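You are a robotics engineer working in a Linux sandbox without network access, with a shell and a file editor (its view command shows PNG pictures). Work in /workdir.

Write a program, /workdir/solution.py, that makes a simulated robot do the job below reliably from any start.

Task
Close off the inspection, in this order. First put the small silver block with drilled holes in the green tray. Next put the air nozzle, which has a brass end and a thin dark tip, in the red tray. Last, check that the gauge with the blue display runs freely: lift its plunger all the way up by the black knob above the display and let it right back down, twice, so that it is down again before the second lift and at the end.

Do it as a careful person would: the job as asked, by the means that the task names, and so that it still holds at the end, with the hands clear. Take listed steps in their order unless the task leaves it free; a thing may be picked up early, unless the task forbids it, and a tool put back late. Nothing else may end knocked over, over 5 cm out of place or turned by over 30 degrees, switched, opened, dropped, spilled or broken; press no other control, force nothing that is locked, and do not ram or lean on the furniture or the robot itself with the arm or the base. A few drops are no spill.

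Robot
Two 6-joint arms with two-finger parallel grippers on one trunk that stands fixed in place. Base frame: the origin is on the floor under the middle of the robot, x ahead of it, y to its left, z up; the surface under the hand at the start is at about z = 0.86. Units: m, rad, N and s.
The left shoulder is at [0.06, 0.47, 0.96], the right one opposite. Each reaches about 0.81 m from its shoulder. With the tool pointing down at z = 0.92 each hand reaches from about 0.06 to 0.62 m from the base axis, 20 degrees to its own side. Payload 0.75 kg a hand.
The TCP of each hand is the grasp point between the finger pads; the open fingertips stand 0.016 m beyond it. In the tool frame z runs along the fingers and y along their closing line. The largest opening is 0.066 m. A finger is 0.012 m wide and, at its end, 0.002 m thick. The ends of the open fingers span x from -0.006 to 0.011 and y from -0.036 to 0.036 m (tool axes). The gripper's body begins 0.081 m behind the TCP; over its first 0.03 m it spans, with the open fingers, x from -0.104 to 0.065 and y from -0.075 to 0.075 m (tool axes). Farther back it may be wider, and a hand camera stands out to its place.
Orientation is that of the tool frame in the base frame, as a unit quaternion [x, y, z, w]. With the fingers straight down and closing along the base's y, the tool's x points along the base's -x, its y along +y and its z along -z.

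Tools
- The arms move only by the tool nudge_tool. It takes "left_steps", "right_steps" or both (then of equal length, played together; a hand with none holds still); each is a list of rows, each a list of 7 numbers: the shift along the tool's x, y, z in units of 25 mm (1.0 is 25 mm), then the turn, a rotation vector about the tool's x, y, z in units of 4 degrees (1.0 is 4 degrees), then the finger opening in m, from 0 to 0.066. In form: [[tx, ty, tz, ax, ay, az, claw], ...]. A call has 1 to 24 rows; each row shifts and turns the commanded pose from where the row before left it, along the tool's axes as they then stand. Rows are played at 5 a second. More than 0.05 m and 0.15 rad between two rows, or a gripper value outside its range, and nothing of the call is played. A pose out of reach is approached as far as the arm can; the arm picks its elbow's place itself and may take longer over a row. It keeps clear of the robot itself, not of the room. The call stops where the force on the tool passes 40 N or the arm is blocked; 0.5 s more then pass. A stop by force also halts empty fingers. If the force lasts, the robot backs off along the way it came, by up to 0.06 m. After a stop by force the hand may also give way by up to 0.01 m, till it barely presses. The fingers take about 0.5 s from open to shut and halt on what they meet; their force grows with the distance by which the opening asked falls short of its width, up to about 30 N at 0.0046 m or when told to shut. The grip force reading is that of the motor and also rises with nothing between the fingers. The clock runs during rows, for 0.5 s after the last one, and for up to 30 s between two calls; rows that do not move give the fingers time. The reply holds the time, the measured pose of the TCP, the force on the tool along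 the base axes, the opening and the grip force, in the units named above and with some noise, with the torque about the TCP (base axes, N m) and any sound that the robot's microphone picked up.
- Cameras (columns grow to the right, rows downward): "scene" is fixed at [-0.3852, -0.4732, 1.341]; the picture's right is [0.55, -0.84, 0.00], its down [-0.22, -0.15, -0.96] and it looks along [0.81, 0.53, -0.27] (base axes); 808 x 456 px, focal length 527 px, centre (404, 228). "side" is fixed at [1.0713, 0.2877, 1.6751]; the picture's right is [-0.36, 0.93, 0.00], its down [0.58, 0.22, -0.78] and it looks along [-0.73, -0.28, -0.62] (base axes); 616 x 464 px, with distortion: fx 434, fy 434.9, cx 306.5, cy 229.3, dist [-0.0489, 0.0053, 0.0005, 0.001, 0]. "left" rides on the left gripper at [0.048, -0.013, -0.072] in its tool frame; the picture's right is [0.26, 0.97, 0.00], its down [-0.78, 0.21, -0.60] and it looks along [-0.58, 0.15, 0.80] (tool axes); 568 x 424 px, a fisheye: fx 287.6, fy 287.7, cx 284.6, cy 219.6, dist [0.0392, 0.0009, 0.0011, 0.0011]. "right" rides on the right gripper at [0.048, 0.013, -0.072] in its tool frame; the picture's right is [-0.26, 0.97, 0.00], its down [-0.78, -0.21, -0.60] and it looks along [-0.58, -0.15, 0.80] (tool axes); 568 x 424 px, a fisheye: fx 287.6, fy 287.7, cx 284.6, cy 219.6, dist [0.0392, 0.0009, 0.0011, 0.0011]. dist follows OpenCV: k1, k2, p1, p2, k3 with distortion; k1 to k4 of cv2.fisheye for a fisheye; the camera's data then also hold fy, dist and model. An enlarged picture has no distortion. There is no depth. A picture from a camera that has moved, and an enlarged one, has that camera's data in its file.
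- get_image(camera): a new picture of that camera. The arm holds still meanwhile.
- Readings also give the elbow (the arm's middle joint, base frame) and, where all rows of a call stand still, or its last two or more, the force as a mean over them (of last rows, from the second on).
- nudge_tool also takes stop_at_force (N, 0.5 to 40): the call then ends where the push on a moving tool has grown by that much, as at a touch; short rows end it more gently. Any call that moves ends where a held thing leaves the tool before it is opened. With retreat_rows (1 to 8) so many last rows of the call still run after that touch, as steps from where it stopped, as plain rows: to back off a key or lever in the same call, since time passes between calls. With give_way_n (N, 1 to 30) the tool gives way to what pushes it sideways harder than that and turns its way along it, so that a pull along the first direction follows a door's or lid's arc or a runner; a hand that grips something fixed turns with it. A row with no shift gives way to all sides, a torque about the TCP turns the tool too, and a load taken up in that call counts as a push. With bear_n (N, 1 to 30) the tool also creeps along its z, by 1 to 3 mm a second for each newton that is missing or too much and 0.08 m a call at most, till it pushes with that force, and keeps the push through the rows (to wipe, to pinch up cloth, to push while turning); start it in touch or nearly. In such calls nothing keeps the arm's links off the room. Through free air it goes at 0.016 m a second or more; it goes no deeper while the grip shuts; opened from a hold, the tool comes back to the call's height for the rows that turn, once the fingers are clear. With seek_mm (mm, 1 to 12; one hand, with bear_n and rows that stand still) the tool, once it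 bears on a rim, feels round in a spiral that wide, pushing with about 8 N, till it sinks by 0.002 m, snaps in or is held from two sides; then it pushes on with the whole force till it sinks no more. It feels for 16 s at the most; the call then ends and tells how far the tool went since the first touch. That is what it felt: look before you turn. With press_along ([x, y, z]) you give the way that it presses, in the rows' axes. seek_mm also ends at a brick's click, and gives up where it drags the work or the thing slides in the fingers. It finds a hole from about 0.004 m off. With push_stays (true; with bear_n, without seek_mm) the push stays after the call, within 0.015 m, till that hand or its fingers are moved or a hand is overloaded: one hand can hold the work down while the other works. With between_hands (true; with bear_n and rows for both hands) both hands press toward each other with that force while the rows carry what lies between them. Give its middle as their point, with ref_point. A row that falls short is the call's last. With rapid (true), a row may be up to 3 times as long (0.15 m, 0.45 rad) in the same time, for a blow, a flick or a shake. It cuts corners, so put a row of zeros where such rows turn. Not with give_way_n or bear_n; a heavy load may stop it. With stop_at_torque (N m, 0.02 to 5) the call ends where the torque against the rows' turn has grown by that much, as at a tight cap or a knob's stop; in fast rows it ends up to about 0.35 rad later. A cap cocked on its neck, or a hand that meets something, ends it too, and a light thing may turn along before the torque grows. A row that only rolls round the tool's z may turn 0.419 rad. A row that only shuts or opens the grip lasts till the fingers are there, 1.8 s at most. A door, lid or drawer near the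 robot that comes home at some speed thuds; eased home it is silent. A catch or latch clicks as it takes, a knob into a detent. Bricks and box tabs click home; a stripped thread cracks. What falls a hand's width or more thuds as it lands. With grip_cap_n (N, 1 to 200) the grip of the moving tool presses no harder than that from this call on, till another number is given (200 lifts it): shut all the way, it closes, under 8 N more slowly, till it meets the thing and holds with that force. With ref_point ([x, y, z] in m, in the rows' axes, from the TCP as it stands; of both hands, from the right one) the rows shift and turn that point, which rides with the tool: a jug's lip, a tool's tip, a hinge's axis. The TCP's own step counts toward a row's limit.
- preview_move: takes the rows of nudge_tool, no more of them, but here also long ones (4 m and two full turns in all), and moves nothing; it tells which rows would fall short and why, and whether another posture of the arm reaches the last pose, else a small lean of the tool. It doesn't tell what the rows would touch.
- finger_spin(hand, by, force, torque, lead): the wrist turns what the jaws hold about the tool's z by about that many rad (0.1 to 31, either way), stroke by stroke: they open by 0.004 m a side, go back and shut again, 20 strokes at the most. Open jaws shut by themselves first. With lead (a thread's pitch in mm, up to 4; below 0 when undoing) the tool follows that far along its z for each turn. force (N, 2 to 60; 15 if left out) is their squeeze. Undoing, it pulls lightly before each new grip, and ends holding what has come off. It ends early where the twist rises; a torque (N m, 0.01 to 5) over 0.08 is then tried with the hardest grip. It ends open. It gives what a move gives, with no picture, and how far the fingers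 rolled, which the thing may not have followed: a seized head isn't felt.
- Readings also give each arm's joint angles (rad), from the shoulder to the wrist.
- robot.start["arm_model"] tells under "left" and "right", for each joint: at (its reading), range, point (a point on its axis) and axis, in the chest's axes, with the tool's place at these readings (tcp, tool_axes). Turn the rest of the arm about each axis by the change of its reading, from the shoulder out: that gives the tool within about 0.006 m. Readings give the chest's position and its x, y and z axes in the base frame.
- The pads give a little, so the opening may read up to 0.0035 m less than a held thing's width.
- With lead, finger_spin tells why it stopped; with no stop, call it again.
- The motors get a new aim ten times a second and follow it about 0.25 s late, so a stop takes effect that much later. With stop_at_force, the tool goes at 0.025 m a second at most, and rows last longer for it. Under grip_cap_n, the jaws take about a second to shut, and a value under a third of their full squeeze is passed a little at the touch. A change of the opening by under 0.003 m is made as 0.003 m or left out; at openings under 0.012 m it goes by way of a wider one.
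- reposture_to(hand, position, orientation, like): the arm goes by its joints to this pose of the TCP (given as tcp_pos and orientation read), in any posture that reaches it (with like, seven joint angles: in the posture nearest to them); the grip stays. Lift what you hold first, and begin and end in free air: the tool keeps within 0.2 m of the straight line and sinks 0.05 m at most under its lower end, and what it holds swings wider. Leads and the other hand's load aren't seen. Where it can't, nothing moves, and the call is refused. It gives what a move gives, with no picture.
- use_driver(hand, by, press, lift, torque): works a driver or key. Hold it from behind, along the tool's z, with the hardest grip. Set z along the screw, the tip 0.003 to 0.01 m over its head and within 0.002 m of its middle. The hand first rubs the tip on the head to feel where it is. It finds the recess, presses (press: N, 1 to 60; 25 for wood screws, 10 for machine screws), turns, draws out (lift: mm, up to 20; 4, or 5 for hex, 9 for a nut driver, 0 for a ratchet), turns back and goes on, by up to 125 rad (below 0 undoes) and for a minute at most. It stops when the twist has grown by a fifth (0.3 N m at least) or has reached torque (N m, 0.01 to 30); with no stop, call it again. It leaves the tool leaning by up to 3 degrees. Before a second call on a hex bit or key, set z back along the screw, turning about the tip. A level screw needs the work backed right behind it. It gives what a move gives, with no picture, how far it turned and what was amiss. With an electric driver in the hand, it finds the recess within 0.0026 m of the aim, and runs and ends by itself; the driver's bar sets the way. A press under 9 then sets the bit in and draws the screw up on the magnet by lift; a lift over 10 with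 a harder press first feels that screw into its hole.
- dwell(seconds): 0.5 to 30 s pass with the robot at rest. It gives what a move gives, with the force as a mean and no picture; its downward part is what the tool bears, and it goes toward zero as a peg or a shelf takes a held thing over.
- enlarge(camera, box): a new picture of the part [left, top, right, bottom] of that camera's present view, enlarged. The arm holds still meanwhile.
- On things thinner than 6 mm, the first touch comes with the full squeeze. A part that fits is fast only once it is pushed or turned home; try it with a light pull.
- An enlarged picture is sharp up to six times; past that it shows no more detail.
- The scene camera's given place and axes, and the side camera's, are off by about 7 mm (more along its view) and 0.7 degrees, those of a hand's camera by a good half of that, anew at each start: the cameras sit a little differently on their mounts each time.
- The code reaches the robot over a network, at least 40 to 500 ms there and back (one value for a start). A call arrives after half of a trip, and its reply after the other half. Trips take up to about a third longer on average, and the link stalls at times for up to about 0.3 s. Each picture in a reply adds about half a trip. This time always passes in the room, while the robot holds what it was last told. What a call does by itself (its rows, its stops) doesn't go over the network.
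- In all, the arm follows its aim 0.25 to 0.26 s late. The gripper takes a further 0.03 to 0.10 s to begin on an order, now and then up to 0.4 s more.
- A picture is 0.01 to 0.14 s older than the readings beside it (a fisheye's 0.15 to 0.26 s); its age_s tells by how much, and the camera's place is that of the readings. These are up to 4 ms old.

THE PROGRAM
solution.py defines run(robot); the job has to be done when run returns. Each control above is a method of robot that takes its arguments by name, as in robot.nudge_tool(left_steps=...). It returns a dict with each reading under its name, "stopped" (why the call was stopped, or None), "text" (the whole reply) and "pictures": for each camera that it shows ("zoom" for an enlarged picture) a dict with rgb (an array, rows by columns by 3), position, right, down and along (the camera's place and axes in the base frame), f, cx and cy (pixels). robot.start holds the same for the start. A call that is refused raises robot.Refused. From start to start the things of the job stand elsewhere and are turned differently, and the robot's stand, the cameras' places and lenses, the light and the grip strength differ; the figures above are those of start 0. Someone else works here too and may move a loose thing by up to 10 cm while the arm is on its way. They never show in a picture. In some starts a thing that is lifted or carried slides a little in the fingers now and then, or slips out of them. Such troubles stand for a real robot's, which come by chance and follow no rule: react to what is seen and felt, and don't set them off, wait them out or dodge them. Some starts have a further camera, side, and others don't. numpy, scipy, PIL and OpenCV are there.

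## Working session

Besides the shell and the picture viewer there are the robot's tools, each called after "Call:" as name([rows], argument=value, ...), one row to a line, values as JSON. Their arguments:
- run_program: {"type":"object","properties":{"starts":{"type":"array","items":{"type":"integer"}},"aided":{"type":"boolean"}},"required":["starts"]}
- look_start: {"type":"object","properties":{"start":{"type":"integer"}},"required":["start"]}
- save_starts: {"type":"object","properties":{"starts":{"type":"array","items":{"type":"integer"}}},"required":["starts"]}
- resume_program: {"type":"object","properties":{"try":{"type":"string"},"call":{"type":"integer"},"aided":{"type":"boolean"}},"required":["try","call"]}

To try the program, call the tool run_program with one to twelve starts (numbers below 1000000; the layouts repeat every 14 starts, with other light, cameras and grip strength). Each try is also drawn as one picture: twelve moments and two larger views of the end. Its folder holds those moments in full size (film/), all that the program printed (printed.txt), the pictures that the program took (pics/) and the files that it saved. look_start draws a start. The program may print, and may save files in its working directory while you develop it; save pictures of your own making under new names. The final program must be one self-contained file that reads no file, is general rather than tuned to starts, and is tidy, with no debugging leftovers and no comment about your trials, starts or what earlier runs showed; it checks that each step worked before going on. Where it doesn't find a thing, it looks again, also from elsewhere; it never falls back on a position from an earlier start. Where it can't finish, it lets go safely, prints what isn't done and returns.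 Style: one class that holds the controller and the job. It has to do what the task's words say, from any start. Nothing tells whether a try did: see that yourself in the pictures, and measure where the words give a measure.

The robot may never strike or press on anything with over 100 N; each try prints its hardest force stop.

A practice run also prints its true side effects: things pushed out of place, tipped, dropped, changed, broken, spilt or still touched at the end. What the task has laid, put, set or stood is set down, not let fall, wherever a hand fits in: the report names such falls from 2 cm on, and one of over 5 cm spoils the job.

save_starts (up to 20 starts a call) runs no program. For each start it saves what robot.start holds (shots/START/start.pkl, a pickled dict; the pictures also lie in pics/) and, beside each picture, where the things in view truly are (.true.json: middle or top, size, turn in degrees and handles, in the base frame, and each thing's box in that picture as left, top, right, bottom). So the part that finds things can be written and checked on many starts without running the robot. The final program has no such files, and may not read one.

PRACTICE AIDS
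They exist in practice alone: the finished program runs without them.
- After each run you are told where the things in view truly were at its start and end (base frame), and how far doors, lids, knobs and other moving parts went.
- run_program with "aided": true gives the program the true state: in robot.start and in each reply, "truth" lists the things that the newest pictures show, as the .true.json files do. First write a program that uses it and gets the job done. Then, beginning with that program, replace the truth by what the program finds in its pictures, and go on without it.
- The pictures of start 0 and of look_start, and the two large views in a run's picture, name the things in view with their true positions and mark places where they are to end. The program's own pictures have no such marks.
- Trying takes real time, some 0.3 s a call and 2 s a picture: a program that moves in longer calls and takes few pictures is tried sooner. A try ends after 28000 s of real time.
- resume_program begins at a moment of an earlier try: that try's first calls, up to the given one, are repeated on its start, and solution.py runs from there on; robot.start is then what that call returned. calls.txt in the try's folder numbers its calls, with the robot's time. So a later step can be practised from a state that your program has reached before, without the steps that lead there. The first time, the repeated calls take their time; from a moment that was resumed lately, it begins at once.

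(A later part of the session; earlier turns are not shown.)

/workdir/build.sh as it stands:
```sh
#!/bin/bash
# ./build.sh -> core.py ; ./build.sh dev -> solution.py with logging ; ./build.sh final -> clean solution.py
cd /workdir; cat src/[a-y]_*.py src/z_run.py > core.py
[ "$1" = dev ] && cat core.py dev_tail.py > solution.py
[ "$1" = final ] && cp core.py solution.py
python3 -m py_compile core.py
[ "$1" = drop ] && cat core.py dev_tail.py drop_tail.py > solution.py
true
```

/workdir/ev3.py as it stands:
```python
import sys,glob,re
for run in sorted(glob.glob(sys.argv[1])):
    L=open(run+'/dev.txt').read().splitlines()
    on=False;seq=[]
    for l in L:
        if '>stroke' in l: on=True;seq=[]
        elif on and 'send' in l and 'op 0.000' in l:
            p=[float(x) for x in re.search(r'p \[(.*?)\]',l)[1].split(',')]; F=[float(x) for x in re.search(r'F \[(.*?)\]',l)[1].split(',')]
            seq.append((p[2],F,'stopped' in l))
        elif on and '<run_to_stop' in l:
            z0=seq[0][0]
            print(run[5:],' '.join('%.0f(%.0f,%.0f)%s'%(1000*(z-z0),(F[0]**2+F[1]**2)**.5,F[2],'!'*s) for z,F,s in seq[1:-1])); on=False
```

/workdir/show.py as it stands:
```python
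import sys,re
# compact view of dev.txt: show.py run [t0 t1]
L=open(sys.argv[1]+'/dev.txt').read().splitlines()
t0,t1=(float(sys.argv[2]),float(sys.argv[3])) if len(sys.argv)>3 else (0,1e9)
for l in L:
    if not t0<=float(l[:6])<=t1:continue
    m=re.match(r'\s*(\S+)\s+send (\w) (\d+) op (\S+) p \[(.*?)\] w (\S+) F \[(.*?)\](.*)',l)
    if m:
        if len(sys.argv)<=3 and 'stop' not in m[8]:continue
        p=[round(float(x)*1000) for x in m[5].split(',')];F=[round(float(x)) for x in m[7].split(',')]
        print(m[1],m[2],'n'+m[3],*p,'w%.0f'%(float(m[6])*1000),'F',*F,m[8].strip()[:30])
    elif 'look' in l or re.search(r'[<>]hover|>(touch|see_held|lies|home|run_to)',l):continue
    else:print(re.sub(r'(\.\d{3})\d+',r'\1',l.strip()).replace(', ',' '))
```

```bash
cd /workdir; python3 ev.py 'runs/015*' 110; python3 ev3.py 'runs/015*'
```

```text
== 015_start210 picks 3 searches 6 strokes [40, 40] gaps [2, 1, 2, 3, 0, 1]
   carry z 26/28/22 23/26/22 28/33/29 sag 056
   trays
== 015_start211 picks 3 searches 6 strokes [41, 40] gaps [1, 1, 1, 1, 2, 1]
   218.3    send r 3 op 0.000 p [0.702, -0.182, 1.087] w 0.019 F [11.3, 5.6, 4.6] row 3 (right hand): FORCE at 40
   carry z 24/37/24 21/24/22 21/28/29 sag 046
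   trays
== 015_start216 picks 3 searches 6 strokes [40, 41] gaps [3, 2, 2, 3, 2, 0]
   carry z 24/33/24 22/25/22 23/31/26 sag 051
   trays
== 015_start217 picks 3 searches 5 strokes [41, 40] gaps [2, 2, 2, 2, 1, 1]
   226.8    send r 3 op 0.000 p [0.698, -0.189, 1.086] w 0.020 F [6.4, 2.6, -0.3] row 3 (right hand): FORCE at 40
   carry z 27/33/26 25/44/26 24/34/30/26 sag 058
   trays
== 015_start218 picks 2 searches 5 strokes [41, 41] gaps [2, 1, 0, 0]
   195.5    send r 3 op 0.000 p [0.705, -0.189, 1.086] w 0.019 F [11.2, 4.7, 4.4] row 3 (right hand): FORCE at 40
   carry z 25/33/26 19/30/24 sag 054
   trays
== 015_start220 picks 4 searches 7 strokes [41, 41] gaps [1, 4, 1, 0, 0, 0, 1]
   156.1    send l 5 op 0.000 p [0.309, 0.072, 0.927] w 0.000 F [-2.9, 5.4, -2.1] row 5 (left hand): the held thi
   161.4  spot 21 nozzle False [0.309, 0.072, 0.0]
   234.7    send r 3 op 0.000 p [0.697, -0.289, 1.088] w 0.020 F [2.2, 0.2, 1.6] row 3 (right hand): FORCE at 40 
   carry z 24/37/26 24/40/23 18/28/11/22/22 29/36/24 sag 054
   trays
== 015_start223 picks 2 searches 5 strokes [41, 40] gaps [2, 2, 0, 0]
   carry z 21/32/29 34/26/23 sag 054
   trays
015_start210 2(26,-6) 4(20,-6) 6(21,-7) 11(23,-7) 15(26,-8) 18(19,-8) 23(21,-8) 28(23,-9) 33(17,-9) 40(30,-14) 40(25,-16)
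015_start210 0(21,-5) 1(15,-6) 5(22,-6) 10(15,-5) 13(22,-8) 19(23,-8) 24(22,-8) 29(21,-8) 38(27,-9) 40(30,-14)
015_start211 1(24,-2) 4(26,-7) 8(27,-7) 10(22,-8) 15(24,-9) 19(26,-9) 23(22,-10) 29(24,-10) 36(26,-10) 40(16,-8) 40(13,5)! 40(22,-14) 40(27,-17) 41(26,-20)
015_start211 0(25,-7) 3(25,-7) 5(20,-7) 9(22,-8) 13(24,-9) 16(20,-9) 24(29,-10) 27(24,-10) 31(20,-12) 38(22,-11) 40(24,-18)
015_start216 1(25,-1) 3(23,-8) 5(17,-9) 12(23,-9) 15(24,-10) 22(28,-10) 26(22,-11) 31(24,-11) 40(28,-13) 40(29,-17)
015_start216 1(24,-7) 5(25,-8) 8(22,-8) 14(31,-9) 16(21,-10) 22(25,-10) 26(22,-11) 32(24,-11) 40(29,-12) 41(31,-19)
015_start217 3(30,-6) 3(19,-6) 8(22,-8) 13(26,-8) 16(20,-8) 24(27,-10) 27(18,-9) 31(18,-10) 37(19,-10) 40(32,-18) 40(19,-16) 40(7,-0)! 40(22,-15) 40(23,-17) 40(29,-20)
015_start217 2(27,-7) 4(19,-8) 10(22,-7) 12(17,-9) 19(24,-8) 24(28,-9) 28(18,-9) 34(21,-10) 40(23,-12) 40(28,-18)
015_start218 2(31,-3) 4(23,-4) 8(31,-8) 9(22,-8) 13(26,-9) 16(23,-9) 23(27,-9) 26(23,-10) 31(25,-11) 37(20,-10) 41(12,4)! 41(25,-14) 41(24,-16) 41(30,-19)
015_start218 2(32,-6) 2(6,-3) 6(21,-8) 9(23,-8) 12(17,-9) 17(19,-8) 23(23,-10) 26(16,-11) 30(15,-11) 36(16,-11) 40(29,-18) 40(28,-21)
015_start220 2(24,-6) 4(21,-7) 7(18,-8) 12(23,-8) 14(20,-8) 19(22,-9) 23(19,-9) 28(19,-9) 35(23,-9) 40(25,-12) 40(22,-14) 40(2,2)! 41(15,-12) 41(16,-17) 41(25,-20)
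015_start220 3(28,-5) 4(20,-7) 8(21,-7) 10(10,-5) 15(24,-8) 19(25,-8) 24(24,-10) 29(23,-10) 35(26,-9) 40(29,-13) 40(27,-20)
015_start223 1(24,-3) 6(31,-7) 6(10,-5) 10(20,-8) 14(16,-9) 21(24,-9) 24(21,-9) 31(22,-10) 37(23,-10) 40(31,-17) 41(29,-18)
015_start223 1(25,-7) 4(27,-7) 8(18,-5) 11(23,-8) 17(26,-8) 21(19,-9) 29(27,-9) 31(12,-6) 39(26,-11) 40(33,-17)
```

View /workdir/runs/015_start220/film.png

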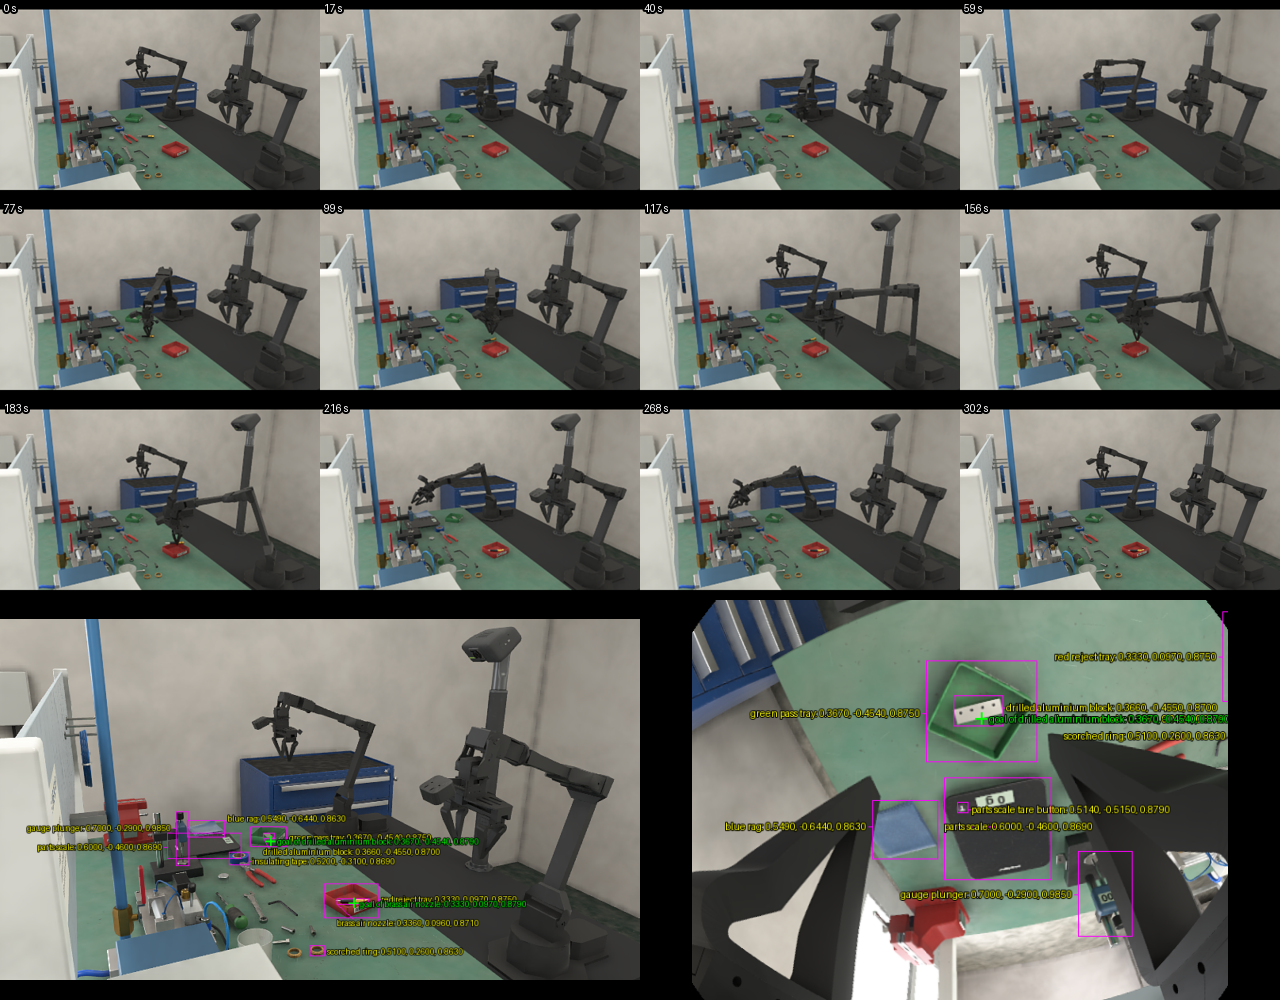

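```bash
cd /workdir; python3 show.py runs/015_start220 140 200 | cut -c1-170 | head -90; ls runs/015_start220
```

```text
140.0 l n1 288 -38 921 w66 F -12 29 -5 lag6
140.0  spot 19 green tray False [0.367 -0.454 0.851]
140.0  spot 19 red tray False [0.329 0.091 0.251]
140.0  spot 19 nozzle True [0.305 -0.036 0.0]
140.0 <home_in [0.287 -0.036 0.876]
141.3 l n2 287 -39 916 w34 F 5 -7 7 lag2
142.3 l n2 285 -37 905 w34 F 4 -9 7 lag4
143.3 l n2 288 -38 899 w34 F 2 -7 7 lag0
144.3 l n2 288 -36 889 w34 F 4 -8 7 lag2
145.3 l n2 287 -35 882 w34 F 4 -8 6 lag2
146.1 l n1 288 -36 879 w34 F 3 -6 6 lag1
146.9 l n1 288 -36 877 w34 F 3 -6 6 lag0
147.7 l n1 288 -36 876 w34 F 2 -2 10 lag-2
148.5 l n1 287 -35 876 w34 F -10 25 1 lag3
148.5 <touch_down 0.000
149.9 l n3 287 -35 876 w13 F 2 -2 8 lag3
151.3 l n4 285 -33 907 w13 F -8 19 -8 lag19
152.3 l n2 286 -36 916 w13 F -6 12 -8 lag25
153.2 l n1 287 -36 917 w13 F 14 -30 1 lag31
153.2 <pick None
154.0 l n1 287 -37 918 w13 F 15 -33 2 lag29
156.1 l n5 310 73 928 w0 F -3 5 -2 stopped in row 5 (left hand): 
156.1    TEXT _elbow: [0.016 -0.468 1.262] | left joints allow a turn about the tool's z of: [3.665 -2.443] | chest position: [0.0 -0.000 0.96] | chest axes: [[1.0 0.0 0.
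156.9 l n1 316 97 911 w0 F 12 -18 -1 lag11
157.8 l n1 317 99 922 w0 F 12 -19 -1 lag11
158.6 l n1 317 101 922 w0 F 13 -18 0 lag11
158.6  spot 20 green tray False [0.367 -0.454 0.851]
158.6  spot 20 red tray False [0.329 0.091 0.251]
158.6  spot 20 red tray True [0.331 0.092 0.263]
158.6 <home_in [0.317 0.099 0.876]
158.6 >set_down left
158.6 <set_down False
158.6 >set_down left
158.6 <set_down False
158.6 >search left nozzle
160.6 l n6 288 108 1065 w66 F 0 1 -10 lag15
161.4 l n1 287 108 1067 w66 F 0 0 -10 lag14
161.4  spot 21 nozzle False [0.309 0.072 0.0]
163.0 l n3 277 49 1087 w66 F -11 22 -14 lag-3
163.8 l n1 278 48 1088 w66 F -12 24 -15 lag-4
163.8  spot 22 nozzle True [0.315 0.005 6.109]
163.8 <search
163.8  spot 22 red tray True [0.329 0.091 0.259]
163.8 <lies_in False
163.8 >pick left nozzle
165.0 l n1 277 49 1099 w66 F -12 24 -16 lag-4
167.2 l n8 305 2 939 w66 F 1 -6 6 lag-9
168.0 l n1 303 7 919 w66 F 4 -8 6 lag-6
168.8 l n1 303 7 918 w66 F 3 -8 6 lag-5
168.8  spot 23 green tray False [0.367 -0.454 0.851]
168.8  spot 23 red tray True [0.331 0.092 0.283]
168.8  spot 23 nozzle True [0.314 0.005 6.085]
168.8 <home_in [0.303 0.007 0.876]
170.1 l n2 304 6 914 w28 F 2 -5 7 lag-10
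171.0 l n2 304 6 904 w28 F 0 -1 6 lag-9
172.0 l n2 304 7 896 w28 F 2 -5 7 lag-10
173.0 l n2 304 7 888 w28 F 2 -5 7 lag-11
174.0 l n2 305 8 880 w28 F 2 -5 6 lag-10
174.8 l n1 304 8 876 w28 F 4 -9 13 lag-9
175.6 l n1 304 8 876 w28 F -3 7 8 lag-12
176.4 l n1 304 8 876 w27 F -6 14 1 lag-7
176.4 <touch_down 0.000
177.8 l n3 304 9 877 w13 F -1 3 6 lag-7
179.2 l n4 301 13 897 w13 F -1 3 -10 lag18
180.4 l n3 303 8 921 w13 F -1 2 -10 lag19
180.4 <pick None
181.2 l n1 303 8 929 w13 F -1 3 -11 lag21
182.6 l n4 326 91 936 w13 F 13 -20 1 lag11
183.4 l n1 325 97 924 w13 F 11 -14 0 lag8
184.2 l n1 325 97 924 w13 F 10 -11 -1 lag8
184.2 <see_held None -0.014 0.0 [0.324 0.096 0.924] None
184.2  spot 24 red tray True [0.331 0.098 0.201]
184.2 <home_in [0.324 0.102 0.876]
184.2 >set_down left
185.3 l n1 324 100 923 w13 F 10 -18 -2 lag11
186.3 l n2 324 103 918 w13 F 10 -16 0 lag7
187.3 l n2 325 102 915 w13 F 8 -11 2 lag2
188.3 l n2 326 102 912 w13 F -1 0 2 lag-5
189.3 l n2 325 103 905 w13 F -1 4 3 lag-7
190.3 l n2 324 101 897 w13 F 3 -3 7 lag-7
191.3 l n2 324 101 889 w13 F 2 -4 6 lag-9
192.1 l n1 324 102 885 w13 F 2 -3 6 lag-8
192.9 l n1 323 103 882 w13 F 1 -4 6 lag-8
193.7 l n1 325 102 881 w13 F 0 -3 12 lag-11
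194.5 l n1 325 102 881 w13 F -3 3 3 lag-6
194.5 <touch_down 0.001
196.3 l n3 325 102 881 w24 F -4 5 -1 lag-6
197.7 l n4 323 108 906 w24 F -1 1 -10 lag15
198.7 l n2 327 102 928 w24 F 0 1 -10 lag15
198.7 <set_down True
calls.txt
dev.txt
film
film.png
pics
printed.txt
solution.py
views.pklTraceback (most recent call last):
  File "/workdir/show.py", line 6, in <module>
    if not t0<=float(l[:6])<=t1:continue
               ~~~~~^^^^^^^
ValueError: could not convert string to float: '      '
```

```bash
cd /workdir; ./build.sh final; wc solution.py; sed -n 1,62p solution.py; grep -n "#" solution.py | sed -n 14,60p; grep -nE "open\(|pickle|truth|import |print\(" solution.py; tail -32 solution.py
```

```text
  974  5997 53609 solution.py
"""Close off the inspection: block to the green tray, nozzle to the red tray, work the gauge twice.

Everything is found with the hand cameras. Each arm first calibrates its joint offsets and its
camera's mount on the bench's own texture and on its fingertips. Poses are 4 x 4 matrices in the
base frame; a "true" pose has that calibration applied, a "read" pose is as the motors tell it.
"""
from types import SimpleNamespace

import cv2
import numpy as np
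from scipy.optimize import least_squares
from scipy.spatial.transform import Rotation

UP = np.array([0.0, 0.0, 1.0])


class Inspection:
    BENCH = 0.86                  # height of the bench top
    NEAR = 0.22                   # things nearer than this would be at the bench's edge
    OPEN = 0.066                  # largest opening
    TIP = 0.016                   # the fingertips lie this far beyond the TCP
    PAD = 0.003                   # the middle of the pads lies this far along the tool's x
    REACH = 0.59                  # from shoulder to wrist, with the elbow still bent
    ROLL = 2.85                   # usable turn of the last joint
    HOVER = 0.046                 # height of the fingertips on their way over the bench and the trays
    FLOOR = 0.004                 # height of a tray's floor
    WALLS = (0.0535, 0.0485)      # from the middle of a tray to the middle of its walls
    ROOM = 0.011                  # what a finger needs between a thing and a wall
    SAG = (0.04, 0.06)            # least and most by which a hand trails below its aim, per metre of reach
    SURVEY = ((0.27, 0.24, 1.16, 0.26), (0.27, 0.1, 1.16, 0.26), (0.38, 0.26, 1.14, 0.26),
              (0.32, 0.2, 1.0, 1.57), (0.3, 0.15, 1.0, -0.52))    # x, outward y, z, inward heading
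    DISPLAY_AREA = 0.048 * 0.022  # of the gauge's window
    KNOB_BEHIND = 0.013           # from that window back to the plunger's axis

    def __init__(self, robot):
        self.robot = robot
        self.reply = robot.start
        self.arms = {name: self.make_arm(name) for name in ("right", "left")}
        self.block = self.make_thing("block", 0.064, np.pi, 0.55, width=0.022, grip_at=0.0, bias=0.0,
                                     parts={"silver": self.prism([(0.032, 0.011)], [0.012])})
        self.nozzle = self.make_thing("nozzle", 0.1, 2 * np.pi, 0.5, width=0.0135, grip_at=-0.021, bias=0.003,
                                      parts={"brass": self.prism([(0.018, 0.0075)], [0.008]) - [0.032, 0, 0],
                                             "black": self.prism([(0.02, 0.0058)], [0.007]) + [0.006, 0, 0]})
        shell = self.prism([(0.055, 0.046), (0.051, 0.05)], [0.0, 0.03])
        self.green_tray = self.make_thing("green tray", 0.11, np.pi, 0.7, parts={"green": shell})
        self.red_tray = self.make_thing("red tray", 0.11, np.pi, 0.7, parts={"red": shell})
        self.trays = (self.green_tray, self.red_tray)

    @staticmethod
    def make_thing(name, length, period, least_fit, **shape):
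        """A thing to be found. It looks the same after a turn by its period; parts gives its shape by colour."""
        return SimpleNamespace(name=name, length=length, period=period, least_fit=least_fit,
                               place=None, slipped=False, **shape)

    @staticmethod
    def prism(corners, heights):
        """The corners of an upright shape that is mirrored about x and y."""
        return np.array([[a * x, b * y, z] for x, y in corners for a in (-1, 1) for b in (-1, 1) for z in heights])

    # ------------------------------------------------------------------ kinematics

    @staticmethod
32:    DISPLAY_AREA = 0.048 * 0.022  # of the gauge's window
33:    KNOB_BEHIND = 0.013           # from that window back to the plunger's axis
60:    # ------------------------------------------------------------------ kinematics
150:    # ------------------------------------------------------------------ motion
217:    # ------------------------------------------------------------------ cameras
295:    # ------------------------------------------------------------------ calibration
384:    # ------------------------------------------------------------------ finding things on the bench
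484:    # ------------------------------------------------------------------ finding the gauge
522:    # ------------------------------------------------------------------ keeping track of things
532:                return found.fit > 0.8 * thing.least_fit     # it may lean on a rim or lie on its side
614:    # ------------------------------------------------------------------ picking and placing
867:    # ------------------------------------------------------------------ the gauge
945:    # ------------------------------------------------------------------ the job
967:        except Exception as trouble:     # whatever it is, the hands must still let go and draw back
7:from types import SimpleNamespace
9:import cv2
10:import numpy as np
11:from scipy.optimize import least_squares
12:from scipy.spatial.transform import Rotation
966:            print("The inspection is closed off.")
968:            print(f"Stopped: {trouble}. Not done: {', '.join(steps)}.")
        raise RuntimeError("the plunger does not run all the way up and down")

    # ------------------------------------------------------------------ the job

    def withdraw(self, arm):
        """Bring the hand, empty, up and back to where it started."""
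        self.rid_hand(arm)
        if arm.opening < self.OPEN:
            self.grip(arm, self.OPEN)
        now = self.true_pose(arm)
        if np.linalg.norm(now[:3, 3] - arm.home[:3, 3]) > 0.06:
            if now[2, 3] < self.BENCH + 0.1:
                self.step(arm, self.raised(now, 0.05))
            self.move(arm, arm.home, tries=1)

    def work(self):
        steps = {"block into the green tray": lambda: self.deliver(self.block, self.green_tray),
                 "nozzle into the red tray": lambda: self.deliver(self.nozzle, self.red_tray),
                 "gauge's plunger up and down twice": self.check_gauge}
        try:
            for name in list(steps):
                steps[name]()
                del steps[name]
            print("The inspection is closed off.")
        except Exception as trouble:     # whatever it is, the hands must still let go and draw back
            print(f"Stopped: {trouble}. Not done: {', '.join(steps)}.")
        for arm in self.arms.values():
            self.withdraw(arm)


def run(robot):
    Inspection(robot).work()
```

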